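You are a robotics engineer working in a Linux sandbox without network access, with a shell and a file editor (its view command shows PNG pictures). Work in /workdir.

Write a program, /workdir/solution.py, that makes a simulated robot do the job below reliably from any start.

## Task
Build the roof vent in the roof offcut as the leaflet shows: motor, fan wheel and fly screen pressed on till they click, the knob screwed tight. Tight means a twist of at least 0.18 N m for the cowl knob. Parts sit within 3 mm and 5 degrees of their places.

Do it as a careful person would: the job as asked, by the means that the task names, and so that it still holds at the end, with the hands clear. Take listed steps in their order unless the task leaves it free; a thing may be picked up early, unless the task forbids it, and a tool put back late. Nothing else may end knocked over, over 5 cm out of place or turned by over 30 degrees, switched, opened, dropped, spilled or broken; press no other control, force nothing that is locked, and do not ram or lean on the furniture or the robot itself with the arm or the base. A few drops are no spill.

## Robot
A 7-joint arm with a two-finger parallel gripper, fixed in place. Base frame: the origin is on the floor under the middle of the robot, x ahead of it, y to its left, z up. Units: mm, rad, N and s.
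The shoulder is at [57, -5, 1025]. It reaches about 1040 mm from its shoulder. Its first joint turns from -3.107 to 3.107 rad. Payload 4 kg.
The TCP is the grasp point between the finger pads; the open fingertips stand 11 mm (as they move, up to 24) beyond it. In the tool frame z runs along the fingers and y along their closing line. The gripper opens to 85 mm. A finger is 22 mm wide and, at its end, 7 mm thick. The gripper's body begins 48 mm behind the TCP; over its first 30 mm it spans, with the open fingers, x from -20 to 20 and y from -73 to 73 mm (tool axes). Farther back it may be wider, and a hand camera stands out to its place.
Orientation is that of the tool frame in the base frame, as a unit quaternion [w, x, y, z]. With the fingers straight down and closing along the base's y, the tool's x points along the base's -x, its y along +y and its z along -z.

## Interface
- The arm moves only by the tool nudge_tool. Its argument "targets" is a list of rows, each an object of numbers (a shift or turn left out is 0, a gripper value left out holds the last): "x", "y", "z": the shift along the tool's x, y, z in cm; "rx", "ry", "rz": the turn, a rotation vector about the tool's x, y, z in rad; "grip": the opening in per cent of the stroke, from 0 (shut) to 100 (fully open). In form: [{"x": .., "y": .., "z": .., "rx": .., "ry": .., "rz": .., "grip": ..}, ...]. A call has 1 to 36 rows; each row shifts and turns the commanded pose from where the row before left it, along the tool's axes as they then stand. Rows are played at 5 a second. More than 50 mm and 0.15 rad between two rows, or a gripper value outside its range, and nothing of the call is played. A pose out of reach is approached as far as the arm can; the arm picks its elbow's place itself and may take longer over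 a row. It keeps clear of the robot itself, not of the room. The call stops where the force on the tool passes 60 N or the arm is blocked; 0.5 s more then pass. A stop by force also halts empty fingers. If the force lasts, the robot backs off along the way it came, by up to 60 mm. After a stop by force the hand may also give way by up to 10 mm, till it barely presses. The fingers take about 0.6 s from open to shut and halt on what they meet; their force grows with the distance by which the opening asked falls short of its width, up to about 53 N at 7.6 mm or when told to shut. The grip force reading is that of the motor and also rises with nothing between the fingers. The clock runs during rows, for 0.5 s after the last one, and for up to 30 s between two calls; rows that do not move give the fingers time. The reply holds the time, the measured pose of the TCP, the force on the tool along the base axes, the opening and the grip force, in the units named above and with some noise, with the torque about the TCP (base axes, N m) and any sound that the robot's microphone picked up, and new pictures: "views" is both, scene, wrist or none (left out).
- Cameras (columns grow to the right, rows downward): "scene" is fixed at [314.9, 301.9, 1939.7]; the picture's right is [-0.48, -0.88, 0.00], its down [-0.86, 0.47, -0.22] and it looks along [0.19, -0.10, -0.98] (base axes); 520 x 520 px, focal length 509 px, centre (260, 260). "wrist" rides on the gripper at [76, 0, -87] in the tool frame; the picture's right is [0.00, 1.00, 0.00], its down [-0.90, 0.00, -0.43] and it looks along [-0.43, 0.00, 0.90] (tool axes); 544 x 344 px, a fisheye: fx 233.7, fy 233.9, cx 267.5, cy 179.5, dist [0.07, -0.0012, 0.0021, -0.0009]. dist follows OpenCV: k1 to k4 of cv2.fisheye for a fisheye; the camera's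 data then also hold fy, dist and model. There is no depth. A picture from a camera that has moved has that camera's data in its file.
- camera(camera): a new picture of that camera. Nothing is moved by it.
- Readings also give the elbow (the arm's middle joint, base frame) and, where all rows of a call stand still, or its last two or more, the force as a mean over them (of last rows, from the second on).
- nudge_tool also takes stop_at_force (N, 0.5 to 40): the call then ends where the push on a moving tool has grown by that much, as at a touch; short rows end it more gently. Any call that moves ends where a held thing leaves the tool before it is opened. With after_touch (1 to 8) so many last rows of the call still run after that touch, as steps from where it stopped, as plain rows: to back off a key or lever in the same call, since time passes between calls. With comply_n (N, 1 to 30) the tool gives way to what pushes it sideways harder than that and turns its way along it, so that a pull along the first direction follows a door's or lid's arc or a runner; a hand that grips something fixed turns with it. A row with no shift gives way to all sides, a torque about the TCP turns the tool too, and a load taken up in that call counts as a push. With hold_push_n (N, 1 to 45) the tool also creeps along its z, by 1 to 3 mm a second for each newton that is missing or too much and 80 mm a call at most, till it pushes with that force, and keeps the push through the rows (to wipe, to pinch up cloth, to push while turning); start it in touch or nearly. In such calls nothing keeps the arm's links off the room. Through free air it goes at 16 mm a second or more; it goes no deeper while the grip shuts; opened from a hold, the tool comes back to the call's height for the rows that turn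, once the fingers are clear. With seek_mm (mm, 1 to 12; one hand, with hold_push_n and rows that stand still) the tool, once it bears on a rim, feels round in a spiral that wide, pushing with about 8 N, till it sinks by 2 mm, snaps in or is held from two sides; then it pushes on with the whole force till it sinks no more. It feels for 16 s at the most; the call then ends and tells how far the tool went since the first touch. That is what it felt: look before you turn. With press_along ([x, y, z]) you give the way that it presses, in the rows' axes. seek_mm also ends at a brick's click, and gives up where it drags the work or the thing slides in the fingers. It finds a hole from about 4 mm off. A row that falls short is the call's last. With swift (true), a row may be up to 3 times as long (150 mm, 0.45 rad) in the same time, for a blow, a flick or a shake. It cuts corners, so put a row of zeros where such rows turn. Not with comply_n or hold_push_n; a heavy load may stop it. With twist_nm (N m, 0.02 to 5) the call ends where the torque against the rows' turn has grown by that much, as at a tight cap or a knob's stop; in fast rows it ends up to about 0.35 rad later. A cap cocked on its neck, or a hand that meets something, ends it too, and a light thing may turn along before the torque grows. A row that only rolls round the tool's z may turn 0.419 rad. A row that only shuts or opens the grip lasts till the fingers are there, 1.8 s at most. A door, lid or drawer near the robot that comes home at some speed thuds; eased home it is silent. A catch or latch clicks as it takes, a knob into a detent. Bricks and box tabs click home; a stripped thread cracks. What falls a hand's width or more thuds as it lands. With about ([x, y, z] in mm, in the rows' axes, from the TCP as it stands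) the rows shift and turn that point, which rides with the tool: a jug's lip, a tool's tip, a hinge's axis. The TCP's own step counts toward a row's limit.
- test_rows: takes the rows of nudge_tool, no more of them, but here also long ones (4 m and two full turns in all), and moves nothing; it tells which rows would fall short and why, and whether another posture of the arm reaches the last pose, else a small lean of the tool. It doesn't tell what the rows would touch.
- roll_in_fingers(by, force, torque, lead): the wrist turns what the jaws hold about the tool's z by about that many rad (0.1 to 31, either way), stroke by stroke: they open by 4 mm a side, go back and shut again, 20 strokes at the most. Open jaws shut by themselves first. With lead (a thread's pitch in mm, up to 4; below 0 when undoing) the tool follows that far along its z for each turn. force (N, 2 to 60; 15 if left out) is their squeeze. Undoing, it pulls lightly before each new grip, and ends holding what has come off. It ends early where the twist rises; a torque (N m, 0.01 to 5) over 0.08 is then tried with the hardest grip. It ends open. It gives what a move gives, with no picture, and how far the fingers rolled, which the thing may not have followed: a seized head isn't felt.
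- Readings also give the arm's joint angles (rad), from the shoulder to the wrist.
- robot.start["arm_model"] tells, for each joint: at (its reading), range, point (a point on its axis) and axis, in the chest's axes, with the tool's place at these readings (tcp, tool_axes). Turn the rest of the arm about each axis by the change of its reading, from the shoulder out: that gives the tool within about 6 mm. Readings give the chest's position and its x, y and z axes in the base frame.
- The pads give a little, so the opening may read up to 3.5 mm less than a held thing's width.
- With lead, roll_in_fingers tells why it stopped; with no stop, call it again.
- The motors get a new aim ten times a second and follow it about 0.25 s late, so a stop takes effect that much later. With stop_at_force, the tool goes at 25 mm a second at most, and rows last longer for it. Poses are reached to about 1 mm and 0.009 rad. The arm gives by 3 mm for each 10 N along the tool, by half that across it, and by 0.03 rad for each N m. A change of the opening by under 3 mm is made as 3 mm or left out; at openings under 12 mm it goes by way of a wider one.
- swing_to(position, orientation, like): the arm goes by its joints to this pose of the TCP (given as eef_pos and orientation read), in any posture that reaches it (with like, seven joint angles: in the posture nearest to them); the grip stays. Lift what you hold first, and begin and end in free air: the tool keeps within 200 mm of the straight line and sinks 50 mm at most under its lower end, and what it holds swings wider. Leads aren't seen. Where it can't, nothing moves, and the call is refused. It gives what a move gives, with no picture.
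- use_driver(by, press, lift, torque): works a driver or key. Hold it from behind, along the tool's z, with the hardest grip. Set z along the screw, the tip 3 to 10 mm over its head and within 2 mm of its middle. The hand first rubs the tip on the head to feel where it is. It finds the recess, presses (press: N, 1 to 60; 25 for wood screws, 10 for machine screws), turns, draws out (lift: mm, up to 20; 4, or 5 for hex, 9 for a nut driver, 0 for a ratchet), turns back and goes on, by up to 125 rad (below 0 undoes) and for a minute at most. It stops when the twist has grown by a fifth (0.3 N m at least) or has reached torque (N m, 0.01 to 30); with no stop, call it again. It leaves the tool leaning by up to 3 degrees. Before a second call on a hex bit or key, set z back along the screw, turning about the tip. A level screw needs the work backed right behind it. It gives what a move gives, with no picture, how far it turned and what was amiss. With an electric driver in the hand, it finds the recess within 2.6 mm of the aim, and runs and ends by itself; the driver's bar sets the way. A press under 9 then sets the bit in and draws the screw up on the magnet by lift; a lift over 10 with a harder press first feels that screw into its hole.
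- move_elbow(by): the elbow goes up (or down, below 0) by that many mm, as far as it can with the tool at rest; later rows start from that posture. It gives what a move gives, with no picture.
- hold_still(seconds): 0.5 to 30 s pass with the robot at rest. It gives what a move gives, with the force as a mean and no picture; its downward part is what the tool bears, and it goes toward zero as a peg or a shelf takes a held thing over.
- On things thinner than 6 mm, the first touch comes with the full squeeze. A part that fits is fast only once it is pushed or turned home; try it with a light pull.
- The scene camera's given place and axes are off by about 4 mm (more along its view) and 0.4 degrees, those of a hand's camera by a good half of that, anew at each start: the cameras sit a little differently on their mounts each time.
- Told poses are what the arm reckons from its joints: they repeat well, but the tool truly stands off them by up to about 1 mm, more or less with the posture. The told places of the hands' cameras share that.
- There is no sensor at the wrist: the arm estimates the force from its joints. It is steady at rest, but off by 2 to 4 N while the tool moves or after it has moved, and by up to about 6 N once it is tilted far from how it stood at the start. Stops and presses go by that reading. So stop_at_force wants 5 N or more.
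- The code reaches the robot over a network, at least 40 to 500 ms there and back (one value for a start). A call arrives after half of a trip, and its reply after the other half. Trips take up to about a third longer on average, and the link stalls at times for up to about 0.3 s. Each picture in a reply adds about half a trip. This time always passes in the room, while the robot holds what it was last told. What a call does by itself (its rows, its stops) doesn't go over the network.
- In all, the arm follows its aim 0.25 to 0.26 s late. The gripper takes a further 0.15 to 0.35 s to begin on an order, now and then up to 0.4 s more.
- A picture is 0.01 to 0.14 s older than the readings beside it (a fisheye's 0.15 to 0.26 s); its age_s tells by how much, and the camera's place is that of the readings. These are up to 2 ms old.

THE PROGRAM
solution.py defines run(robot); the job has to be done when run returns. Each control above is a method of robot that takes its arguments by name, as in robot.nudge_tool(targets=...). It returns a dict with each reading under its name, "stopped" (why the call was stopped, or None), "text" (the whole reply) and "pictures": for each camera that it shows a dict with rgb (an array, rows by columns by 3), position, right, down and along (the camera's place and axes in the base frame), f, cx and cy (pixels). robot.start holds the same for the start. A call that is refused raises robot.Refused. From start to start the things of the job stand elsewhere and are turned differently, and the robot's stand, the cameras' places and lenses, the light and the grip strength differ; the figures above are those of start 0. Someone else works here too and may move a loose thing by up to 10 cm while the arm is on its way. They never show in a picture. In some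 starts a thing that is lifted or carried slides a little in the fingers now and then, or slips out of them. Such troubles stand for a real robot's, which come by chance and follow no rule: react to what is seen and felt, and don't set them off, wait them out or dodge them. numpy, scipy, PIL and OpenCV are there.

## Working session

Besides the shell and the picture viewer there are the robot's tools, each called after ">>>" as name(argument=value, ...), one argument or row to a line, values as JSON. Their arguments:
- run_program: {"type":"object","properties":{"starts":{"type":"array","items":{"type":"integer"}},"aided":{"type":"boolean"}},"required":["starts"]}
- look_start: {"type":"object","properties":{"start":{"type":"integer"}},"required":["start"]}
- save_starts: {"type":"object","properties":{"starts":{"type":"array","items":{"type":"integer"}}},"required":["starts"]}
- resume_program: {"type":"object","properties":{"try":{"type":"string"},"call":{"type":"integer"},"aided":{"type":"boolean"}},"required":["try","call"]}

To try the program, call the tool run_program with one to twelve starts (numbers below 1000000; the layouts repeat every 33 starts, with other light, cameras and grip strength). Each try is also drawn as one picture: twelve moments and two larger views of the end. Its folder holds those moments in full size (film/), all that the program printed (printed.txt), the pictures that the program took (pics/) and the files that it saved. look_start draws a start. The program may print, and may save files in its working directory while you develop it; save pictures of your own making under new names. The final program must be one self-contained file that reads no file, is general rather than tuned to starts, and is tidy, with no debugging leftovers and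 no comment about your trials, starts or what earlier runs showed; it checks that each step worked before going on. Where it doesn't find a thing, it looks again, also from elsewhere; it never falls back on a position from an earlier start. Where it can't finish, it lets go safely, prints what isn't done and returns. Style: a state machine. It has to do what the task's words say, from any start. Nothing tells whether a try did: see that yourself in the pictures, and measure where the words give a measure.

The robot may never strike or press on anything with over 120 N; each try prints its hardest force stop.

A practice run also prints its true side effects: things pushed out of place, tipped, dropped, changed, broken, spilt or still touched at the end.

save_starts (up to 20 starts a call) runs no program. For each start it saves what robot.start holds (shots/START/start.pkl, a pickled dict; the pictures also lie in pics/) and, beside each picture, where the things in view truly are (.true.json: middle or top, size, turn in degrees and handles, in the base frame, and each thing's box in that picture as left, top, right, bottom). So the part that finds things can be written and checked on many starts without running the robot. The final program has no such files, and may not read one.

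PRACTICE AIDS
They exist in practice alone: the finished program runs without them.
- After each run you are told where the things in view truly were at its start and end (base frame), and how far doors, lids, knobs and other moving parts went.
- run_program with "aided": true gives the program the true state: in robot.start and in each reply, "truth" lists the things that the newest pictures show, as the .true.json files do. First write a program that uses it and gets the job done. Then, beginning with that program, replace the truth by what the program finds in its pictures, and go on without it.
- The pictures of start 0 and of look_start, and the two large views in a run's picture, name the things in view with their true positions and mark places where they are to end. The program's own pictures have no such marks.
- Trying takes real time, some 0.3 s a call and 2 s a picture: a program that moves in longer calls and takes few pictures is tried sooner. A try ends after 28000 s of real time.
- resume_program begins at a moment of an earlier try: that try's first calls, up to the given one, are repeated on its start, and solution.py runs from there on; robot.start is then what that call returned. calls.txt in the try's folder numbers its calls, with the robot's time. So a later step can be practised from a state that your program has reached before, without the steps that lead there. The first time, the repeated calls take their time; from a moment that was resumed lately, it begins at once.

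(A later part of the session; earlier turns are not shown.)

```bash
cd /workdir; ls; wc -l src/*.py; ls dev; cat dev/build.sh; cat dev/wrap.py
```

```text
dev
pics
runs
shots
solution.py
src
start0
   97 src/a_geometry.py
  200 src/b_models.py
  263 src/c_vision.py
  182 src/d_planning.py
  144 src/e_arm.py
  524 src/f_job.py
 1410 total
base.py
build.sh
ed.py
ex1.py
ex2.py
ex3.py
ex4.py
ex5.py
ex6.py
ex7.py
ex8.py
geo.py
lib.py
log.sh
mont.py
resume.py
show.py
sum.sh
t1.py
t2.py
t3.py
t4.py
t_close.py
t_scene.py
t_scene2.py
wrap.py
#!/bin/bash
cd /workdir; cat src/[a-z]_*.py > solution.py; [ "$1" = final ] || cat dev/wrap.py $1 >> solution.py; python3 -c "import solution" && wc -l solution.py

# ======================================================================== development wrapper
import pickle as _pk, time as _tm, traceback as _tb
np.set_printoptions(precision=2, suppress=True, linewidth=200)
_SKIP = ('t:', 'eef', 'orient', 'force:', 'wrist_t', 'finger_gap', 'gripper_f', 'joint', 'elbow', 'chest')
_G = dict(n=0, truth={}, job=None, state='', calls=0, t=0)
_run = run

def _td(t):
    t = t['things'] if isinstance(t, dict) else t
    return {x['name']: x for x in t or []}

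class _Robot:
    def __init__(s, r): s._r = r; s.start = r.start; s.Refused = r.Refused
    def __getattr__(s, name):
        f = getattr(s._r, name)
        def call(**kw):
            _G['calls'] += 1
            try: d = f(**kw)
            except s.Refused as e: print('      REFUSED', name, str(e)[:300]); raise
            x = [l[:220] for l in d['text'].split('\n') if l and not l.startswith(_SKIP)]
            _G['t'] = d.get('t', _G['t'])
            if name == 'camera':
                _G['n'] += 1; _G['truth'] = _td(d.get('truth')); j = _G['job']
                p = d['pictures'][kw['camera']]; p = dict(p, rgb=None, png=cv2.imencode('.png', p['rgb'])[1])
                _pk.dump(dict(pic=p, pose=j.arm.pose, gap=j.arm.gap, mount=j.arm.mount, truth=_G['truth'], level=j.planner.level, state=_G['state'],
                              part=j.part.shape.name if j.part else None, held=j.arm.held[1] if j.arm.held else None,
                              things={k: v[1] for k, v in j.things.items()}), open(f"v{_G['n']:03d}.pkl", 'wb'))
                print(f"      [{_G['calls']}] picture v{_G['n']:03d} {kw['camera']}")
            else:
                o = {k: v for k, v in kw.items() if k not in ('targets', 'position', 'orientation', 'like', 'press_along')}
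                r = kw.get('targets', [])
                print(f"      [{_G['calls']}] t{d['t']:.0f} {name[:5]} {len(r) or ''}{' g%.0f' % (r[0]['grip'] * .85) if r and 'grip' in r[0] else ''} {o or ''} p{d['eef_pos']} F{d['force']}{' T%.2f' % d['wrist_torque'][2] if _G['state'] in ('screw', 'tighten') else ''} gap {d['finger_gap']} q{np.round(d['joint angles'], 1).tolist()}", d['stopped'] or '', x or '')
            return d
        return call

def _cmp(shape, pose):
    t = _G['truth'].get(shape.name)
    c = apply(pose, Z * shape.skin[:, 2].max() / 2)
    s = f"c{c.round(1)} yaw {math.degrees(yaw_of(pose @ inverse(shape.rest))):.1f} tilt {math.degrees(tilt_of(pose)):.1f}"
    return s + (f" | true {t['centre']} yaw {t.get('yaw')} tilt {t.get('tilt')} err {(c - t['centre']).round(1)}" if t else '')

_fit = fit
def fit(views, shape, *a, **k):
    f = _fit(views, shape, *a, **k)
    if _G['state'] not in ('survey', 'search'): print(f"    fit {shape.name} sup {f.support:.2f}/{f.count}", _cmp(shape, f.pose))
    return f

_NAMED = {k: v for k, v in list(globals().items()) if isinstance(v, Shape)}
def _enc(o):
    if isinstance(o, Shape): return ('shape!', next(k for k, v in _NAMED.items() if v is o))
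    if isinstance(o, Part): return ('part!', PARTS.index(o))
    if isinstance(o, np.ndarray): return ('array!', o.tolist())
    if isinstance(o, np.generic): return o.item()
    if isinstance(o, dict): return {k: _enc(v) for k, v in o.items()}
    if isinstance(o, (list, tuple, set)): return (tuple if isinstance(o, tuple) else type(o))(_enc(v) for v in o)
    return o
def _dec(o):
    if isinstance(o, tuple) and len(o) == 2 and isinstance(o[0], str) and o[0].endswith('!'):
        return {'shape!': lambda v: _NAMED[v], 'part!': lambda v: PARTS[v], 'array!': np.array}[o[0]](o[1])
    if isinstance(o, dict): return {k: _dec(v) for k, v in o.items()}
    if isinstance(o, (list, tuple, set)): return type(o)(_dec(v) for v in o)
    return o
def _snap(j, name):
    skip = ('robot', 'planner', 'arm')
    return dict(state=name, calls=_G['calls'], **{tag: _enc({k: v for k, v in vars(o).items() if k not in skip and not (o is j and k == 'things')})
                             for tag, o in (('job', j), ('arm', j.arm), ('planner', j.planner))})
def _resume(robot, snap, start):
    robot.start = dict(robot.start, **start)
    j = Job(robot)
    for tag, o in (('job', j), ('arm', j.arm), ('planner', j.planner)): vars(o).update({k: v for k, v in _dec(snap[tag]).items() if k in vars(o)})
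    j.things = j.planner.things; _G['calls'] = snap['calls']
    c = j.arm.clicks; h = j.arm.held; j.arm.held = None; j.arm.note(robot.start); j.arm.clicks = c; j.arm.held = h
    Job.unwind, keep = (lambda self: (setattr(Job, 'unwind', keep), State[snap['state'].upper()])[1]), Job.unwind
    return j

def _state(name):
    f = getattr(Job, name)
    def g(self):
        _G['job'] = self; _G['state'] = name
        print(f"== {name} {self.part.shape.name if self.part else ''} t{_G['t']:.0f} call {_G['calls']}"); t0 = _tm.process_time()
        _pk.dump(_snap(self, name), open(f"s{_G['calls']:04d}_{name}.pkl", 'wb'))
        r = f(self)
        if name in ('survey', 'search'):
            for sh, p in self.things.values(): print('    thing', sh.name, _cmp(sh, p))
        if name == 'calibrate': print('    mount', self.arm.mount[:3, 3], turn_of(self.arm.mount[:3, :3]) * 1000, 'level', self.planner.level)
        if name == 'approach' and r is State.REACH:
            for tag, T in (('pick', self.things[self.part.shape.name][1] @ self.grasp_plan), ('put', self.target @ self.grasp_plan)):
                print(f"    plan {tag} {T[:3, 3].round(0)} lean {math.pi - tilt_of(T):.2f} span {self.planner.span(T):.0f} q{self.planner.posture(T)[0].round(1)}")
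        print(f"    cpu {_tm.process_time() - t0:.1f}")
        return r
    setattr(Job, name, g)
for _s in State:
    if _s is not State.DONE: _state(_s.name.lower())

def run(robot):
    try: _run(_Robot(robot))
    except Exception: print(_tb.format_exc())
    print('END t', _G['t'], 'calls', _G['calls'], 'pictures', _G['n'])
```

```bash
cd /workdir; cat src/a_geometry.py src/b_models.py
```

```text
"""Builds the roof vent in the roof offcut: seal, body, motor, fan wheel, fly screen, cowl, knob.

The file holds, in this order: geometry, models of the parts, vision, motion planning, the arm,
and the job as a state machine. Lengths are mm, angles rad, forces N. A pose is a 4 x 4 matrix
in the base frame; a part's own frame lies in the middle of its foot, with z along its axis.
"""
import contextlib
import enum
import functools
import itertools
import math
from collections import namedtuple

import cv2
import numpy as np
from scipy.spatial.transform import Rotation

# ---------------------------------------------------------------- geometry

X, Y, Z = np.eye(3)
DOWN = np.diag([1.0, -1.0, -1.0])       # fingers down, the hand camera on the +x side


def turn(vector):
    return cv2.Rodrigues(np.asarray(vector, float))[0]


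def turn_of(rotation):
    return Rotation.from_matrix(rotation).as_rotvec()


def frame(place=(0, 0, 0), rotation=np.eye(3)):
    pose = np.eye(4)
    pose[:3, :3], pose[:3, 3] = rotation, place
    return pose


def upright(x, y, z, yaw=0.0):
    return frame((x, y, z), turn(Z * yaw))


def inverse(pose):
    return frame(-pose[:3, 3] @ pose[:3, :3], pose[:3, :3].T)


def apply(pose, points):
    return np.asarray(points, float) @ pose[:3, :3].T + pose[:3, 3]


def shifted(pose, by):
    return frame(pose[:3, 3] + by, pose[:3, :3])


def wrap(angle, period=2 * math.pi):
    return (angle + period / 2) % period - period / 2


def heading(angle):
    return np.array([math.cos(angle), math.sin(angle), 0.0])


def unit(vectors):
    return vectors / (np.linalg.norm(vectors, axis=-1, keepdims=True) + 1e-9)


def yaw_of(pose):
    return math.atan2(pose[1, 0] - pose[0, 1], pose[0, 0] + pose[1, 1])


def tilt_of(pose):
    return math.acos(np.clip(pose[2, 2], -1, 1))


def apart(a, b):
    """The level distance between two poses."""
    return math.hypot(*(a[:2, 3] - b[:2, 3]))


def ramp(values, low, high):
    return np.clip((values - low) / (high - low), 0, 1)


def circle(radius, z, count=16):
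    angles = np.arange(count) * 2 * math.pi / count
    return np.c_[radius * np.cos(angles), radius * np.sin(angles), np.full(count, float(z))]


def square(half, z, count=4, longer=0.0, span=0.8):
    """Points on the four sides, `count` on each; `longer` adds to the half length along y."""
    along, ones = np.linspace(-span, span, count), np.ones(count)
    sides = np.r_[np.c_[ones, along], np.c_[-along, ones], np.c_[-ones, -along], np.c_[along, -ones]]
    return np.c_[sides * (half, half + longer), np.full(4 * count, float(z))]


def line(a, b, count):
    return np.linspace(np.asarray(a, float), np.asarray(b, float), count)


# ---------------------------------------------------------------- models

class Ring:
    """An upright tube or disc, round or four-sided.

    `edges` names the edges that the cameras can rely on: T and B are the outer top and bottom
    edges, t and b the inner ones, S the flanks. They count where they lie on the outline;
    those in `creases` also show where they lie between two visible faces.
    """

    def __init__(self, outer, bottom, top, inner=0.0, sided=False, longer=0.0, edges='TBS', creases=''):
        self.outer, self.inner, self.bottom, self.top = outer, inner, bottom, top
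        self.sided, self.longer, self.edges, self.creases = sided, longer, edges, creases

    def holds(self, points, margin):
        x, y, z = np.abs(points[..., 0]), np.abs(points[..., 1]), points[..., 2]
        outer = np.maximum(x, y - self.longer) if self.sided else np.hypot(x, y)
        inside = (outer < self.outer + margin) & (z > self.bottom - margin) & (z < self.top + margin)
        if self.inner:
            inside &= (np.maximum(x, y) if self.sided else outer) > self.inner - margin
        return inside

    def outline(self, eye):
        """Points and tangents of the edges that show from `eye`."""
        for name in self.edges.replace('S', ''):
            outer, top = name.isupper(), name in 'Tt'
            size, z = self.outer if outer else self.inner, self.top if top else self.bottom
            if self.sided:
                points = square(size, z, 14, self.longer * outer, 0.85)
                normals = np.repeat([X, Y, -X, -Y], 14, axis=0)
            else:
                points = circle(size, z, int(np.clip(size * 2.5, 10, 64)))
                normals = unit(points * (1, 1, 0))
            wall_shows = ((eye - points) * normals).sum(1) * (1 if outer else -1) > 0
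            face_shows = (eye[2] > z) == top
            shows = (wall_shows | face_shows) if name in self.creases else (wall_shows != face_shows)
            yield points[shows], np.cross(Z, normals[shows])
        distance = math.hypot(eye[0], eye[1])
        if 'S' in self.edges and distance > self.outer:
            for side in (-1, 1):
                foot = self.outer * heading(math.atan2(eye[1], eye[0]) + side * math.acos(self.outer / distance))
                count = max(2, int((self.top - self.bottom) / 3))
                yield line(foot + Z * (self.bottom + 1.5), foot + Z * (self.top - 1.5), count), np.tile(Z, (count, 1))

    def skin(self):
        rings = [(self.outer, self.top)] + [(size, self.bottom) for size in np.arange(self.outer, self.inner, -22)]
        return np.concatenate([square(size, z, 7, self.longer, 1) if self.sided else circle(size, z, int(size / 4) + 5)
                               for size, z in rings])


class Block:
    """A box between two corners; `slope` shears it along x as z rises."""

    def __init__(self, low, high, slope=0.0):
        self.low, self.high, self.slope = np.minimum(low, high), np.maximum(low, high), slope

    def holds(self, points, margin):
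        points = points - self.slope * points[..., 2:] * X
        return ((points > self.low - margin) & (points < self.high + margin)).all(-1)

    def outline(self, eye):
        return ()

    def skin(self):
        counts = np.maximum(2, np.ceil((self.high - self.low) / 22).astype(int) + 1)
        grid = np.array(list(itertools.product(*map(range, counts))))
        grid = grid[((grid == 0) | (grid == counts - 1)).sum(1) >= 2]
        points = self.low + grid * (self.high - self.low) / (counts - 1)
        return points + self.slope * points[:, 2:] * X


class Shape:
    """A thing made of solids.

    `wires` are further edges, each from one point to another. `marks` are groups of points with
    the colour class to be seen there. `period` is the turn after which it looks the same again
    (0 for a round thing), and `rest` its pose as it lies on the bench.
    """

    def __init__(self, name, solids, wires=(), marks=(), period=0.0, rest=np.eye(4)):
        self.name, self.solids, self.marks, self.period, self.rest = name, solids, marks, period, rest
        self.wires = []
        for a, b in wires:
            points = line(a, b, int(np.clip(math.dist(a, b) / 5, 2, 14)) + 2)[1:-1]
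            self.wires.append((points, np.tile(unit(np.subtract(b, a)), (len(points), 1))))
        self.skin = np.concatenate([solid.skin() for solid in solids])
        self.radius = np.linalg.norm(self.skin, axis=1).max()

    def holds(self, pose, points, margin):
        local = apply(inverse(pose), points)
        inside = np.zeros(local.shape[:-1], bool)
        near = (local * local).sum(-1) < (self.radius + 2 * abs(margin)) ** 2
        for solid in self.solids if near.any() else ():
            inside[near] |= solid.holds(local[near], margin)
        return inside

    def outline(self, pose, eye):
        """Points and tangents, in the thing's own frame, of the edges that show from `eye`."""
        local = apply(inverse(pose), eye)
        pieces = [piece for solid in self.solids for piece in solid.outline(local)] + self.wires
        return np.concatenate([piece[0] for piece in pieces]), np.concatenate([piece[1] for piece in pieces])


def blade_wires():
    corners = [(12, -5.2, 4.4), (42.75, -11.2, 2.3), (45.75, 0, 6.2), (42.75, 11.2, 10.1), (12, 5.2, 8.0)]
    for blade in range(6):
        turned = apply(upright(0, 0, 0, blade * math.pi / 3), corners)
        yield from zip(turned, turned[1:])


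def on_side(radius, middle):
    """The rest pose of a cylinder that lies with its axis along x."""
    return frame((-middle, 0, radius), turn(Y * math.pi / 2))


@functools.lru_cache(maxsize=None)
def hand_shape(gap):
    """The gripper at an opening, with its camera and the wrist, in the tool frame."""
    tip, half = fingertip(gap), gap / 2
    solids = [Block((-20, -64 - gap / 9, -92), (20, 64 + gap / 9, tip - 62)),
              Block((-38, -43, -150), (38, 43, -78)),
              Block((20, -18, -105), (93, 18, -68)),
              Block((-44, -44, -340), (44, 44, -150)),
              Block((44, -45, -190), (85, 45, -140))]
    for side in (-1, 1):
        solids += [Block((-11, side * half, tip - 14), (11, side * (half + 7.5), tip)),
                   Block((-11, side * half, tip - 37), (11, side * (half + 12), tip - 14)),
                   Block((-15, side * half, tip - 48), (15, side * (half + 24), tip - 37)),
                   Block((-20, side * min(half, 14), tip - 62), (20, side * (half + 42 - gap / 8), tip - 48))]
    return Shape('hand', solids)


def fingertip(gap):
    """How far the fingertips stand beyond the TCP at an opening."""
    return 24 - 0.91 * (57.15 - math.sqrt(57.15 ** 2 - (gap / 2 - 4.5) ** 2))


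QUARTER = math.pi / 2
OFFCUT_TOP = 40.0
OFFCUT = Shape(
    'roof offcut', [Ring(100, 0, OFFCUT_TOP, 55.5, True, 10, edges='Tt', creases='Tt')], period=math.pi,
    marks=[('plate', np.r_[square(68, 40), square(90, 40, longer=10)]), ('dark', square(35, 36)),
           ('not plate', square(114, 40, longer=10))])
LEAFLET = Shape(
    'leaflet', [Block((0, -210, 0), (200, 210, 265), slope=0.56)], period=2 * math.pi,
    wires=[((0, -210, 1), (0, 210, 1)), ((149, -210, 265), (149, 210, 265)),
           ((0, -210, 1), (149, -210, 265)), ((0, 210, 1), (149, 210, 265))],
    marks=[('paper', line((8, -195, 15), (8, 195, 15), 12)),
           ('paper', np.r_[line((11, -198, 20), (135, -198, 240), 5), line((11, 198, 20), (135, 198, 240), 5)]),
           ('not paper', line((-12, -195, 0), (-12, 195, 0), 12)),
           ('not paper', np.r_[line((11, -226, 20), (135, -226, 240), 5), line((11, 226, 20), (135, 226, 240), 5)])])
SEAL = Shape(
    'square seal', [Ring(68.8, 0.3, 7.5, 55.8, True, edges='TBtb')], period=QUARTER,
    marks=[('dark', square(62.5, 5, 5)), ('wood', square(42, 0)), ('wood', square(82, 3))])
BODY = Shape(
    'vent body', [Ring(72.3, 16.3, 19.3, 50, True, edges='TB'), Ring(54, 19, 51.7, 49.8, edges='Tt', creases='t'),
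                  Ring(54, 0, 16.3, 50, True, edges=''), Ring(18.3, 3, 18.5, 14.5, edges='T', creases='T')],
    period=QUARTER,
    marks=[('white', square(66, 19, 4, span=0.9)), ('wood', square(90, 12)), ('not white', circle(33, 30))])
MOTOR_SOLIDS = [Ring(13.5, 0, 6.8, creases='T'), Ring(13.4, 6.8, 29.5, edges='T', creases='T'),
                Ring(4.9, 29.5, 31.5, edges='T', creases='T'), Ring(1.9, 31.5, 42, edges='S')]
MOTOR = Shape(
    'fan motor', MOTOR_SOLIDS,
    marks=[('metal', circle(9, 30, 8)), ('wood', circle(40, 12))])
MOTOR_ON_SIDE = Shape(
    'fan motor', MOTOR_SOLIDS, period=2 * math.pi, rest=on_side(14, 15),
    marks=[('dark', line((-12, -8, 24), (-12, 8, 24), 3)),
           ('metal', np.r_[line((0, -6, 26), (0, 6, 26), 3), line((9, -6, 26), (9, 6, 26), 3)]),
           ('wood', circle(33, 12))])
WHEEL = Shape(
    'fan wheel', [Ring(10.5, 0, 22, edges=''), Ring(45.5, 2, 10, edges='')], blade_wires(), period=math.pi / 3,
    marks=[('blue', np.r_[circle(5, 18, 3), circle(22, 7, 6), circle(36, 7, 6)]), ('wood', circle(58, 5))])
SCREEN = Shape(
    'fly screen', [Ring(58, 0, 29, edges='T', creases='T'), Ring(12, 29, 43, edges=''), Ring(3, 43, 72, edges='S')],
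    marks=[('grey', np.r_[circle(26, 29, 8), circle(50, 29)]), ('wood', circle(76, 14))])
COWL = Shape(
    'vent cowl', [Ring(82, 0, 2, edges='TB'), Ring(61, 2, 19, edges=''),
                  Ring(14, 19, 41, 3.3, edges='t', creases='t')],
    marks=[('white', np.r_[circle(30, 24, 8), circle(52, 20, 8)]), ('white', circle(73, 8)), ('wood', circle(96, 2))])
KNOB = Shape(
    'cowl knob', [Ring(8, 0, 3.4, edges=''), Ring(15.8, 3.4, 16.3, edges='BS'), Ring(14.8, 16.3, 18.5, edges='T', creases='T')],
    marks=[('dark', np.r_[circle(4, 12, 3), circle(11, 12, 8)]), ('wood', circle(31, 8))])

# How a part is held: on a wall `radius` from its axis (0: across the axis), from height `low` to `high`.
Hold = namedtuple('Hold', 'radius low high width opening leans')
# Heights of a part's foot over the bench: `clear` of its mate, lying `loose` on it, and `home`.
# `press` is the opening at which the fingertips push it home, and the height on it where they bear.
Part = namedtuple('Part', 'shape hold clear loose home press on_side', defaults=(None, None))
SLIGHT_LEANS = (0.0, 0.15, 0.3, 0.45)
PARTS = [
    Part(SEAL, Hold(62.3, 1.2, 8, 13, 36, (0.0, 0.15, 0.3, 0.5)), 40, 40, 40),
    Part(BODY, Hold(51, 26, 52, 6, 28, (0.0, 0.2, 0.35, 0.5, 0.65, 0.8, 0.95)), 48, 32, 32),
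    Part(MOTOR, Hold(0, 16, 30, 28, 50, SLIGHT_LEANS), 51, 38, 37, (13, 30), MOTOR_ON_SIDE),
    Part(WHEEL, Hold(0, 11.5, 22, 22, 44, SLIGHT_LEANS), 79, 71.5, 69.5, (0, 22)),
    Part(SCREEN, Hold(0, 31, 43, 24, 46, SLIGHT_LEANS), 85, 77, 76, (34, 29)),
    Part(COWL, Hold(0, 29, 41, 28, 50, SLIGHT_LEANS + (0.6,)), 124, 96, 96),
    Part(KNOB, Hold(0, 3, 18, 32, 54, SLIGHT_LEANS), 148, 143, 137),
]
```

```bash
cd /workdir; cat src/c_vision.py
```

```text
# ---------------------------------------------------------------- vision

Sighting = namedtuple('Sighting', 'pose support count')     # support: the share of `count` edge points seen
CELL = 3.0
GRID_X, GRID_Y = np.arange(-150, 1250, CELL), np.arange(-800, 1100, CELL)


def sample(image, pixels, outside=0.0):
    """The image at pixel positions of any layout."""
    flat = pixels.reshape(-1, 2).astype(np.float32)
    padded = np.resize(flat, (-(-len(flat) // 512), 512, 2))
    values = cv2.remap(image, padded, None, cv2.INTER_LINEAR, borderValue=(outside,) * 3)
    return values.reshape(-1, *image.shape[2:])[:len(flat)].reshape(pixels.shape[:-1] + image.shape[2:])


class View:
    """One picture with its camera. `cover` lists the (shape, pose) pairs that may hide things in it."""

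    def __init__(self, picture, cover=(), mount=np.eye(4)):
        self.picture, self.cover = picture, list(cover)
        self.told = frame(picture['position'], np.array([picture[key] for key in ('right', 'down', 'along')]).T)
        self.camera = self.told @ mount
        self.image = cv2.GaussianBlur(picture['rgb'].astype(np.float32), (0, 0), 0.6)
        self.height, self.width = self.image.shape[:2]
        self.classes, self.layers = None, {}

    @property
    def eye(self):
        return self.camera[:3, 3]

    def project(self, points, camera=None):
        lens = self.picture
        local = apply(inverse(self.camera if camera is None else camera), points)
        if lens.get('model') != 'fisheye':
            return local[..., :2] / np.maximum(local[..., 2:], 1) * lens['f'] + (lens['cx'] - 0.5, lens['cy'] - 0.5)
        off_axis = np.hypot(local[..., 0], local[..., 1]) + 1e-9
        angle = np.minimum(np.arctan2(off_axis, local[..., 2]), 1.6)
        scale = angle * np.polyval([*lens['dist'][::-1], 1], angle * angle) / off_axis
        return local[..., :2] * scale[..., None] * (lens['f'], lens['fy']) + (lens['cx'], lens['cy'])

    def in_picture(self, pixels):
        u, v = pixels[..., 0], pixels[..., 1]
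        inside = (u > 4) & (v > 4) & (u < self.width - 5) & (v < self.height - 5)
        if self.picture.get('model') == 'fisheye':
            inside &= np.hypot(u - self.picture['cx'], v - self.picture['cy']) < 0.48 * self.width
        return inside

    def shows(self, points, own=()):
        """Which points are in the picture and hidden neither by the cover nor by the things in `own`."""
        shown = self.in_picture(self.project(points))
        lengths = np.linalg.norm(self.eye - points, axis=1)[:, None]
        steps = np.hstack([np.minimum(np.arange(2, 130, 2.0), lengths - 45),
                           np.maximum(lengths - np.arange(45, 150, 3.0), 2)])
        rays = points[:, None] + unit(self.eye - points)[:, None] * steps[..., None]
        for things, margin in ((self.cover, 1.5), (own, -0.4)):
            for shape, pose in things:
                shown &= ~shape.holds(pose, rays, margin).any(1)
        return shown

    def colour(self, name):
        """How well each pixel fits a colour class, from 0 to 1. Colours are taken relative to the wood."""
        if self.classes is None:
            log = np.log(self.image + 8)
            light, cool = log.mean(2), log[..., 2] - log[..., 0]
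            lit = cool[light > np.percentile(light, 30)]
            warm = lit[lit < np.percentile(lit, 85) - 0.18]
            cool = cool - (np.median(warm) if warm.size else lit.min())
            weight = (np.abs(cool) < 0.12) * (light > 3.8) + np.float32(1e-4)
            small = [cv2.GaussianBlur(a[::4, ::4], (0, 0), 10) for a in (weight * light, weight)]
            light = light - cv2.resize(small[0] / small[1], light.shape[::-1])
            neutral, dark, blue = ramp(cool, 0.17, 0.32), ramp(-light, 0.3, 0.65), ramp(cool, 0.72, 1.0)
            self.classes = {
                'wood': (1 - neutral) * ramp(light, -0.9, -0.5), 'dark': dark * (1 - blue), 'blue': blue,
                'metal': neutral * (1 - dark) * (1 - blue), 'white': neutral * ramp(light, 0.0, 0.22) * (1 - blue),
                'grey': neutral * ramp(light, -1.0, -0.6) * ramp(-light, -0.4, -0.15) * (1 - blue),
                'paper': neutral * ramp(light, -0.25, 0.05) * (1 - blue),
                'plate': ramp(cool, 0.3, 0.5) * ramp(light, -0.4, -0.1)}
        return 1 - self.classes[name[4:]] if name.startswith('not ') else self.classes[name]

    def layer(self, name, z):
        """A colour class as seen from above, on the level plane at height z."""
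        z = round(z / 4) * 4
        if z not in self.layers:
            pixels = self.project(np.dstack([*np.meshgrid(GRID_X, GRID_Y), np.full((len(GRID_Y), len(GRID_X)), z)]))
            pixels[~self.in_picture(pixels)] = -9
            self.layers[z] = pixels.astype(np.float32)
        if (name, z) not in self.layers:
            self.layers[name, z] = cv2.remap(self.colour(name), self.layers[z], None, cv2.INTER_LINEAR, borderValue=0.3)
        return self.layers[name, z]

    def grain(self):
        """The direction of the edges, as the cosine and sine of twice their normal's angle, weighed by contrast."""
        if 'grain' not in self.layers:
            log = np.log(self.image + 20)
            du, dv = (cv2.Sobel(log, -1, *order, scale=1 / 8) for order in ((1, 0), (0, 1)))
            uu, vv, uv = (du * du).sum(2), (dv * dv).sum(2), (du * dv).sum(2)
            field = np.dstack([uu - vv, 2 * uv]) / (uu + vv + 0.05 ** 2)[..., None]
            self.layers['grain'] = cv2.GaussianBlur(field, (0, 0), 1.0)
        return self.layers['grain']

    def edges(self, shape, pose):
        """The thing's visible edge points (own frame), their pixels and their normals in the picture."""
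        points, tangents = shape.outline(pose, self.eye)
        solid = [(shape, pose)] if not shape.wires else []
        shown = self.shows(apply(pose, points), solid)
        points, tangents = points[shown], tangents[shown]
        pixels = self.project(apply(pose, points))
        along = unit(self.project(apply(pose, points + 0.3 * tangents)) - pixels)
        return points, pixels, along[:, ::-1] * (1, -1)

    def nearest_edges(self, pixels, normals, width):
        """For each pixel the offset along its normal to the likeliest edge, and whether there is one."""
        steps = np.arange(-width - 1, width + 1.01, 0.5)
        along = normals[:, ::-1] * (-1, 1)
        strip = pixels[:, None, None] + normals[:, None, None] * steps[:, None, None] \
            + along[:, None, None] * np.array([-1.0, 0, 1])[:, None]
        profile = sample(self.image, strip).mean(2)
        slope = np.linalg.norm(profile[:, 2:] - profile[:, :-2], axis=2)
        left, middle, right = slope[:, :-2], slope[:, 1:-1], slope[:, 2:]
        merit = np.where((middle >= right) & (middle > left), middle * np.exp(-(steps[2:-2] / width) ** 2), 0)
        best = np.arange(len(pixels)), merit.argmax(1)
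        curve = np.minimum(left[best] - 2 * middle[best] + right[best], -1e-6)
        offsets = steps[2:-2][best[1]] + np.clip(0.25 * (left[best] - right[best]) / curve, -0.5, 0.5)
        return offsets, merit[best] > np.clip(profile.mean((1, 2)) / 20, 2, 4)


def yaws_of(shape, step):
    return np.arange(0, shape.period, step) if shape.period else [0.0]


def colour_peaks(view, shape, level, count=3):
    """The places on a level where the colours fit the thing best: (score, pose), the best first."""
    size = max(np.abs(points[:, :2]).max() for _, points in shape.marks)
    pad = int(size * 1.5 / CELL) + 1
    rows, columns = len(GRID_Y) - 2 * pad, len(GRID_X) - 2 * pad
    best, best_yaw = np.zeros((2, rows, columns), np.float32)
    for yaw in yaws_of(shape, min(0.45, 11 / size)):
        score = np.ones_like(best)
        for name, points in shape.marks:
            total = np.zeros_like(best)
            for x, y, z in apply(upright(0, 0, level, yaw), points):
                row, column = pad + round(y / CELL), pad + round(x / CELL)
                total += view.layer(name, z)[row:row + rows, column:column + columns]
            score *= (total / len(points)) ** (2 if name == 'wood' else 1)
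        best_yaw[score > best] = yaw
        best = np.maximum(best, score)
    best, peaks = cv2.GaussianBlur(best, (0, 0), 1), []
    for _ in range(count):
        row, column = np.unravel_index(best.argmax(), best.shape)
        pose = upright(GRID_X[pad + column], GRID_Y[pad + row], level, best_yaw[row, column])
        peaks.append((float(best[row, column]), pose @ shape.rest))
        cv2.circle(best, (int(column), int(row)), int(size / CELL), 0, -1)
    return peaks


def colour_fit(view, shape, pose):
    """How well the colours on the thing itself fit it at this pose, from 0 to 1."""
    score = 1.0
    for name, points in shape.marks:
        if name != 'wood':
            pixels = view.project(apply(pose @ inverse(shape.rest), points))
            score *= sample(view.colour(name), pixels, 0.3).mean()
    return score


def best_match(view, shape, poses, shifts, by_colour=False):
    """Of the poses, each moved by any of the shifts, the one whose edges agree best with the picture."""
    best = -1, poses[0]
    for pose in poses:
        points, _, normals = view.edges(shape, pose)
        if len(points) < 8:
            continue
        doubled = np.c_[normals[:, 0] ** 2 - normals[:, 1] ** 2, 2 * normals[:, 0] * normals[:, 1]]
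        scores = (sample(view.grain(), view.project(apply(pose, points) + shifts[:, None])) * doubled).sum(2).mean(1)
        moved = shifted(pose, shifts[scores.argmax()])
        score = scores.max() * (0.3 + colour_fit(view, shape, moved) if by_colour else 1)
        if score > best[0]:
            best = score, moved
    return best[1]


def shifts_in(first, second, reach, step):
    steps = np.arange(-reach, reach + 0.1, step)
    return np.array([a * first + b * second for a in steps for b in steps])


def turned_about(pivot, axis, angles, pose):
    return [pivot @ frame(rotation=turn(axis * angle)) @ inverse(pivot) @ pose for angle in angles]


def fit(views, shape, pose, spread, about=None, mount_spread=(0,) * 6, widths=(5, 4, 3, 2, 2, 1.5)):
    """Fits a thing's edges to the pictures.

    `spread` is how far the pose may be off: three shifts and three turns along the axes of the
    frame `about`. With `mount_spread` the views' common camera mount is fitted too, and changed.
    """
    about = frame(pose[:3, 3]) if about is None else about
    spread = np.r_[spread, mount_spread].astype(float)
    free, start, cameras = np.flatnonzero(spread), inverse(about) @ pose, [view.camera for view in views]

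    def unpack(values):
        step = np.zeros(12)
        step[free] = values * spread[free]
        return about @ frame(step[:3], turn(step[3:6])) @ start, frame(step[6:9], turn(step[9:]))

    def misses(values, found):
        moved, mount = unpack(values)
        return np.concatenate([((view.project(apply(moved, points), camera @ mount) - pixels) * normals).sum(1)
                               for view, camera, (points, pixels, normals) in zip(views, cameras, found)])

    values = np.zeros(len(free))
    for width in widths:
        found, count = [], 0
        for view in views:
            points, pixels, normals = view.edges(shape, pose)
            if len(points) < 8:
                return Sighting(pose, 0.0, 0)
            offsets, seen = view.nearest_edges(pixels, normals, width)
            found.append((points[seen], (pixels + normals * offsets[:, None])[seen], normals[seen]))
            count += len(points)
        for _ in range(4):
            miss = misses(values, found)
            slopes = np.array([misses(values + 1e-3 * step, found) - miss for step in np.eye(len(free))]).T / 1e-3
            weights = 1.5 / (1 + (miss / (0.3 * width)) ** 2)
            values -= np.linalg.solve((slopes.T * weights) @ slopes + np.eye(len(free)),
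                                      (slopes.T * weights) @ miss + values)
        pose, mount = unpack(values)
        for view, camera in zip(views, cameras):
            view.camera = camera @ mount
    return Sighting(pose, float((np.abs(misses(values, found)) < 1).sum() / count), count)


def sight(view, shape, guess, reach=12, turn_by=None, z_spread=0.0):
    """Finds a resting thing near a guess; `turn_by` limits the search for its yaw."""
    step = 2.5 / shape.radius + 0.02
    yaws = yaws_of(shape, step) if turn_by is None or not shape.period else np.arange(-turn_by, turn_by + 0.01, step)
    poses = turned_about(frame((guess @ inverse(shape.rest))[:3, 3]), Z, yaws, guess)
    pose = best_match(view, shape, poses, shifts_in(X, Y, reach, 2.0), by_colour=True)
    return fit([view], shape, pose, (5, 5, z_spread, 0, 0, 0.15 * bool(shape.period)), widths=(3, 2, 2, 1.5))


def plainest(first, *others):
    """The first sighting, unless another fits the picture better by more than it departs from that one."""
    def merit(other):
        change = inverse(first.pose) @ other.pose
        return other.support - 0.12 - 0.4 * tilt_of(change) - 0.006 * np.linalg.norm(change[:3, 3])

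    best = max(others, key=merit)
    return best if merit(best) > first.support else first


def sight_in_hand(view, shape, tool, guess):
    """Finds the held part, which can slide and swing between the pads."""
    pads, spin = tool @ frame(Z * 16), 0.08 * bool(shape.period)
    kept = fit([view], shape, guess, (1, 0.7, 0, 0, 0, spin), pads, widths=(3, 2, 1.5))
    if kept.support > 0.87:
        return kept
    poses = turned_about(pads, Y, np.arange(-0.3, 0.31, 0.04), guess)
    far = best_match(view, shape, poses, shifts_in(tool[:3, 0], tool[:3, 2], 10.5, 1.5))
    return plainest(kept, *(fit([view], shape, pose, (2.5, 0.7, 2.5, 0.03, 0.05, spin), pads, widths=(4, 3, 2, 2, 1.5))
                            for pose in (guess, far)))
```

```bash
cd /workdir; cat src/d_planning.py src/e_arm.py
```

```text
# ---------------------------------------------------------------- planning

def tool_turn(yaw, lean=0.0):
    """The tool's orientation with the camera toward `yaw` and the fingers leaning that way by `lean`."""
    return turn(Z * yaw) @ turn(-Y * lean) @ DOWN


def twist_and_tilt(pose):
    x, y, z, w = Rotation.from_matrix(pose[:3, :3] @ DOWN).as_quat()
    twist = 2 * math.atan2(z, w)
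    return twist, turn_of(turn(-Z * twist) @ pose[:3, :3] @ DOWN)


def grasp_pose(point, yaw, lean, hold):
    """The tool's pose with its pads evenly about the upright line through `point`, over the heights of the hold."""
    rotation = tool_turn(yaw, lean)
    tips = point + heading(yaw) * (hold.high - hold.low) / 2 * math.tan(lean) + Z * (hold.low + 11 * abs(math.sin(lean)))
    return frame(tips - rotation[:, 2] * fingertip(hold.width), rotation)


def upright_grasps(part, leans):
    """The ways to hold a standing part, as tool poses in its own frame."""
    hold = part.hold
    yaws = np.arange(0, 2 * math.pi, QUARTER if part.shape is SEAL else math.pi / 12)
    return [grasp_pose(heading(yaw + side * QUARTER) * hold.radius, yaw, lean, hold)
            for yaw in yaws for lean in leans for side in ((-1, 1) if hold.radius else (0,))]


def side_grasps(part, leans):
    """The ways to hold a part that lies on its side, the fingers leaning from its head toward its foot."""
    rest, grasps = part.on_side.rest, []
    for lean, flip in itertools.product(leans, (0, math.pi)):
        rotation = tool_turn(math.pi, lean) @ turn(Z * flip)
        beyond = min(10, (rest[2, 3] - 2.5 - 11 * abs(math.sin(lean))) / math.cos(lean))
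        grasps.append(inverse(rest) @ frame(Z * rest[2, 3] - rotation[:, 2] * (fingertip(part.hold.width) - beyond), rotation))
    return grasps


class Planner:
    """Knows the arm's reach and what stands on the bench, and plans grasps and ways."""

    def __init__(self, start):
        model = start['arm_model']
        chest = frame(start['chest position'], np.array(start['chest axes']).T)
        points = apply(chest, model['point'])
        self.shoulder = np.r_[points[0, :2], points[1, 2]]
        self.upper, self.fore = math.dist(points[1], points[3]), math.dist(points[3], points[5])
        self.hand = math.dist(points[5], apply(chest, model['tcp']))
        self.easy_span = self.upper + self.fore - 22
        self.level = -math.inf  # the bench's height, once it is known
        self.things = {}        # name: (shape, pose)

    def azimuth(self, pose):
        return math.atan2(pose[1, 3] - self.shoulder[1], pose[0, 3] - self.shoulder[0])

    def distance(self, pose):
        return math.dist(pose[:2, 3], self.shoulder[:2])

    def kept_out(self, pose, distance):
        """The pose, moved out from the robot if it is nearer than `distance`."""
        return shifted(pose, heading(self.azimuth(pose)) * max(0, distance - self.distance(pose)))

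    def to_wrist(self, pose):
        return pose[:3, 3] - pose[:3, 2] * self.hand - self.shoulder

    def span(self, pose):
        return np.linalg.norm(self.to_wrist(pose))

    def posture(self, pose):
        """The joint angles for a tool pose with the elbow straight up, and the elbow's height."""
        wrist = self.to_wrist(pose)
        span = np.clip(np.linalg.norm(wrist), 150, self.upper + self.fore - 0.1)
        swivel = math.atan2(wrist[1], wrist[0])
        lift = math.atan2(math.hypot(*wrist[:2]), wrist[2]) \
            - math.acos((self.upper ** 2 + span ** 2 - self.fore ** 2) / (2 * self.upper * span))
        bend = math.acos((span ** 2 - self.upper ** 2 - self.fore ** 2) / (2 * self.upper * self.fore))
        left = turn(-Y * (lift + bend)) @ turn(-Z * swivel) @ pose[:3, :3] @ turn(Z * math.pi)
        roll, flex = -math.atan2(left[1, 2], left[0, 2]), math.acos(np.clip(left[2, 2], -1, 1))
        spin = -math.atan2(left[2, 1], -left[2, 0])
        if abs(roll) > 2.4:
            roll, flex, spin = wrap(roll + math.pi), -flex, wrap(spin + math.pi)
        return np.array([swivel, lift, 0, bend, roll, flex, spin]), self.shoulder[2] + self.upper * math.cos(lift)

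    def strain(self, pose):
        """How awkward a tool pose is for the arm; infinite if it is out of reach."""
        joints, span = self.posture(pose)[0], self.span(pose)
        twist = abs(wrap(twist_and_tilt(pose)[0] - self.azimuth(pose)))
        if span > self.easy_span + 8 or joints[3] > 2.4 or abs(joints[5]) > 1.95 or max(abs(joints[6]), twist) > 2.6:
            return math.inf
        return 0.25 * twist ** 2 + ramp(span, self.easy_span - 45, self.easy_span + 8) + ramp(-abs(joints[5]), -0.45, 0)

    def within_reach(self, pose, span=None):
        """The pose, with the fingers leaning outward just as far as the arm needs to get there."""
        axis = heading(self.azimuth(pose) - QUARTER)
        for lean in np.arange(0, 1.1, 0.01):
            leaning = frame(pose[:3, 3], turn(axis * lean) @ pose[:3, :3])
            excess = self.span(leaning) - (span or self.easy_span)
            if excess <= 0:
                return leaning
        return shifted(leaning, -unit(self.to_wrist(leaning)) * excess)

    def collides(self, points, margin, without=()):
        return any(shape.holds(pose, points, margin).any()
                   for name, (shape, pose) in self.things.items() if name not in without)

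    def hand_fits(self, tool, opening, margin, without=()):
        """Whether the hand has room here; the fingers may come closer to things than the rest of it."""
        skin = hand_shape(round(opening)).skin
        fingers = skin[:, 2] > -14
        points = apply(tool, skin)
        return not (points[~fingers, 2].min() < self.level + 8 or self.collides(points[~fingers], margin, without)
                    or self.collides(points[fingers], margin / 3, without))

    def between(self, a, b, step, angle=0.12):
        """Poses from after `a` to `b`; the tool turns the way round that keeps its last joint in range."""
        turns = []
        for pose in (a, b):
            twist, tilt = twist_and_tilt(pose)
            turns.append(np.r_[self.azimuth(pose) + wrap(twist - self.azimuth(pose)), tilt])
        count = max(1, math.ceil(math.dist(a[:3, 3], b[:3, 3]) / step), math.ceil(math.dist(*turns) / angle))
        return [frame(place, turn(Z * twist) @ turn(tilt) @ DOWN) for place, (twist, *tilt)
                in zip(line(a[:3, 3], b[:3, 3], count + 1)[1:], line(*turns, count + 1)[1:])]

    def route(self, start, goal, skin, without=(), margin=14):
        """A low way for the tool, with the points `skin` fixed to it, that passes over or round things."""
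        span = max(self.easy_span, self.span(start), self.span(goal)) + 0.5
        low, best = min(start[2, 3], goal[2, 3]), None
        nearest = min(430, self.distance(start), self.distance(goal))
        direct = [start] + self.between(start, goal, 25)
        inward = -heading(self.azimuth(direct[len(direct) // 2]))
        for bow in (0, 60, 130, 200):
            way = [self.kept_out(shifted(pose, inward * bow * math.sin(share) + Z * (low - pose[2, 3])), nearest)
                   for pose, share in zip(direct, np.linspace(0, math.pi, len(direct)))]
            lifts = np.array([self.lift_needed(pose, skin, without, margin, span) for pose in way], float)
            lifts[[0, -1]] = np.maximum(lifts[[0, -1]], (start[2, 3] - low, goal[2, 3] - low))
            run = np.cumsum([0] + [apart(a, b) + 4 for a, b in zip(way, way[1:])])
            lifts = (lifts - np.maximum(np.abs(run - run[:, None]) - 32, 0)).max(1)
            cost = lifts.max() + bow / 3
            if best is None or cost < best[0]:
                best = cost, [self.within_reach(shifted(pose, Z * lift), span) for pose, lift in zip(way, lifts)]
            if lifts.max() < abs(start[2, 3] - goal[2, 3]) + 45:
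                break
        return best[1] + [goal]

    def lift_needed(self, pose, skin, without, margin, span):
        for lift in range(0, 330, 10):
            points = apply(self.within_reach(shifted(pose, Z * lift), span), skin)
            if points[:, 2].min() > self.level + margin and not self.collides(points, margin, without):
                break
        return lift

    def easiest(self, options, cost, fits):
        """The cheapest option that fits with much room, else with little."""
        costs = [cost(option) for option in options]
        ranked = [options[i] for i in np.argsort(costs) if costs[i] < math.inf]
        return next((option for margin in (14, 5) for option in ranked if fits(option, margin)), None)

    def target_for(self, part, grasp, targets, rise):
        """Of the target poses the one that suits this grasp best, or None."""
        names = [other.shape.name for other in PARTS[:PARTS.index(part) + 1]] + [OFFCUT.name]

        def fits(target, margin):
            on_offcut = apart(target, self.things[OFFCUT.name][1]) < 20
            return self.hand_fits(target @ grasp, part.hold.opening, margin, names if on_offcut else names[-2:-1])

        return self.easiest(targets, lambda target: self.strain(target @ grasp)
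                            + self.strain(shifted(target @ grasp, Z * rise)), fits)

    def transfer(self, part, pose, grasps, targets, rise):
        """A grasp of the part at `pose` and a target to which it can take the part, or None."""
        def cost(grasp):
            tool = pose @ grasp
            return self.strain(tool) + self.strain(shifted(tool, Z * 25)) + 4 * (math.pi - tilt_of(tool))

        def fits(grasp, margin):
            return self.hand_fits(pose @ grasp, part.hold.opening, margin, [part.shape.name]) \
                and self.target_for(part, grasp, targets, rise) is not None

        grasp = self.easiest(grasps, cost, fits)
        return None if grasp is None else (grasp, self.target_for(part, grasp, targets, rise))


# ---------------------------------------------------------------- the arm

class Dropped(Exception):
    """The held part has left the fingers."""


class Blocked(Exception):
    """A move did not get where it was sent."""


class Arm:
    """Moves, feels and looks."""

    def __init__(self, robot, planner):
        self.robot, self.planner = robot, planner
        self.mount = np.eye(4)      # where the hand camera truly sits, relative to its told place
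        self.held = None            # (shape, its pose in the tool frame)
        self.held_gap = 0.0
        self.clicks = 0
        self.note(robot.start)

    def note(self, reply):
        w, x, y, z = reply['orientation']
        self.pose = frame(reply['eef_pos'], Rotation.from_quat([x, y, z, w]).as_matrix())
        self.gap, self.force = reply['finger_gap'], np.array(reply['force'])
        self.elbow, self.torque = reply['elbow'], reply['wrist_torque'][2]
        self.clicks += sum('snap' in text or 'click' in text
                           for text in reply['text'].splitlines() if text.startswith('heard'))
        if self.held and (self.gap < self.held_gap / 2 or 'left the tool' in (reply['stopped'] or '')):
            raise Dropped
        return reply

    def play(self, rows, **options):
        """Plays rows in as many calls as they need; gives the reason if they were stopped."""
        for first in range(0, len(rows), 36):
            stopped = self.note(self.robot.nudge_tool(targets=rows[first:first + 36], **options))['stopped']
            if stopped:
                return stopped
        return None

    def rows_through(self, poses, step):
        rows, last = [], self.pose
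        for goal in poses:
            for pose in self.planner.between(last, goal, step):
                change = inverse(last) @ pose
                rows.append(dict(zip(('x', 'y', 'z', 'rx', 'ry', 'rz'),
                                     map(float, np.r_[change[:3, 3] / 10, turn_of(change[:3, :3])]))))
                last = pose
        return rows

    def error(self, goal):
        """How far the tool is from a pose: the shift plus the turn at a lever of 60 mm."""
        change = inverse(self.pose) @ goal
        return np.linalg.norm(change[:3, 3]) + 60 * np.linalg.norm(turn_of(change[:3, :3]))

    def go(self, *poses, step=40.0):
        stopped = self.play(self.rows_through(poses, step) + [{'x': 0.0}])
        if stopped or self.error(poses[-1]) > 15:
            raise Blocked(stopped or 'the arm fell short')

    def hold(self, shape, pose):
        self.held, self.held_gap = (shape, inverse(self.pose) @ pose), self.gap

    def settle(self, goal, within=0.9):
        for _ in range(2):
            if self.error(goal) < within:
                return
            self.go(goal, step=10)

    def rise(self, by, step=15.0):
        goal = shifted(self.pose, Z * by)
        self.go(self.planner.within_reach(goal, max(self.planner.easy_span + 12, self.planner.span(self.pose))), step=step)

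    def travel(self, goal):
        """Goes to a pose in free air, over or round what stands in the way."""
        skin, without = hand_shape(round(self.gap)).skin, ()
        if self.held:
            shape, in_hand = self.held
            skin, without = np.r_[skin, apply(in_hand, shape.skin)], [shape.name]
        self.go(*self.planner.route(self.pose, goal, skin, without), step=36)
        sunk = self.planner.posture(self.pose)[1] - self.elbow[2]
        if sunk > 50:
            self.note(self.robot.move_elbow(by=float(sunk)))

    def swing(self, goal):
        """Goes to a pose high in free air by the joints, and ends with the elbow up."""
        x, y, z, w = Rotation.from_matrix(goal[:3, :3]).as_quat().tolist()
        self.note(self.robot.swing_to(position=goal[:3, 3].tolist(), orientation=[w, x, y, z],
                                      like=self.planner.posture(goal)[0].tolist()))

    def feel(self, goal, force=6.0, step=2.0):
        """Moves slowly toward a pose; tells whether it met something on the way."""
        return bool(self.play(self.rows_through([goal], step), stop_at_force=force))

    def touch_height(self, depth):
        """The height of what the shut fingertips meet within that depth below them; -inf if there is nothing."""
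        if not self.feel(shifted(self.pose, -Z * depth)):
            return -math.inf
        self.play(self.rows_through([shifted(self.pose, -Z * 3)], 10))
        height = self.pose[2, 3] - fingertip(0)
        self.play(self.rows_through([shifted(self.pose, Z * 5)], 10))
        return height

    def twist(self):
        """How far the hand is turned to the left from facing away from the robot."""
        return wrap(twist_and_tilt(self.pose)[0] - self.planner.azimuth(self.pose))

    def roll_to(self, twist, step, sink=0.0, **options):
        """Turns the tool about its own axis, sinking by `sink` on the way; tells whether it was stopped."""
        angle = self.twist() - twist
        count = max(1, math.ceil(abs(angle) / step))
        return bool(self.play([{'rz': angle / count, 'z': sink / 10 / count}] * count, **options))

    def grip(self, opening):
        self.held = None
        self.play([{'grip': float(np.clip(opening / 0.85, 0, 100))}])

    def look(self, camera='wrist'):
        picture = self.robot.camera(camera=camera)['pictures'][camera]
        if camera == 'scene':
            return View(picture)
        return View(picture, [(hand_shape(round(self.gap)), self.pose)], self.mount)

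    def seek(self):
        """Feels round for the hole under a part that bears on its rim, then eases the push."""
        still, down = [{'x': 0.0}] * 5, (-self.pose[2, :3]).tolist()
        self.play(still, hold_push_n=10, seek_mm=4, press_along=down)
        self.play(still, hold_push_n=2, press_along=down)

    def push_till_click(self, limit=52.0):
        """Pushes straight down, harder and harder, till it clicks; then lets up the way it came."""
        clicks, start, bias, sent = self.clicks, self.pose[:3, 3], self.force, np.zeros(3)
        for _ in range(30):
            push = self.force - bias
            if self.clicks > clicks or push[2] > limit or start[2] - self.pose[2, 3] > 9:
                break
            # The arm creeps sideways under load; that is steered against.
            step = np.clip(0.3 * push - 0.5 * (self.pose[:3, 3] - start), -2, 2) * (1, 1, 0) - 3 * Z
            sent += step
            if self.play(self.rows_through([shifted(self.pose, step)], 10)):
                return
        self.play(self.rows_through([shifted(self.pose, -sent)], 6))
```

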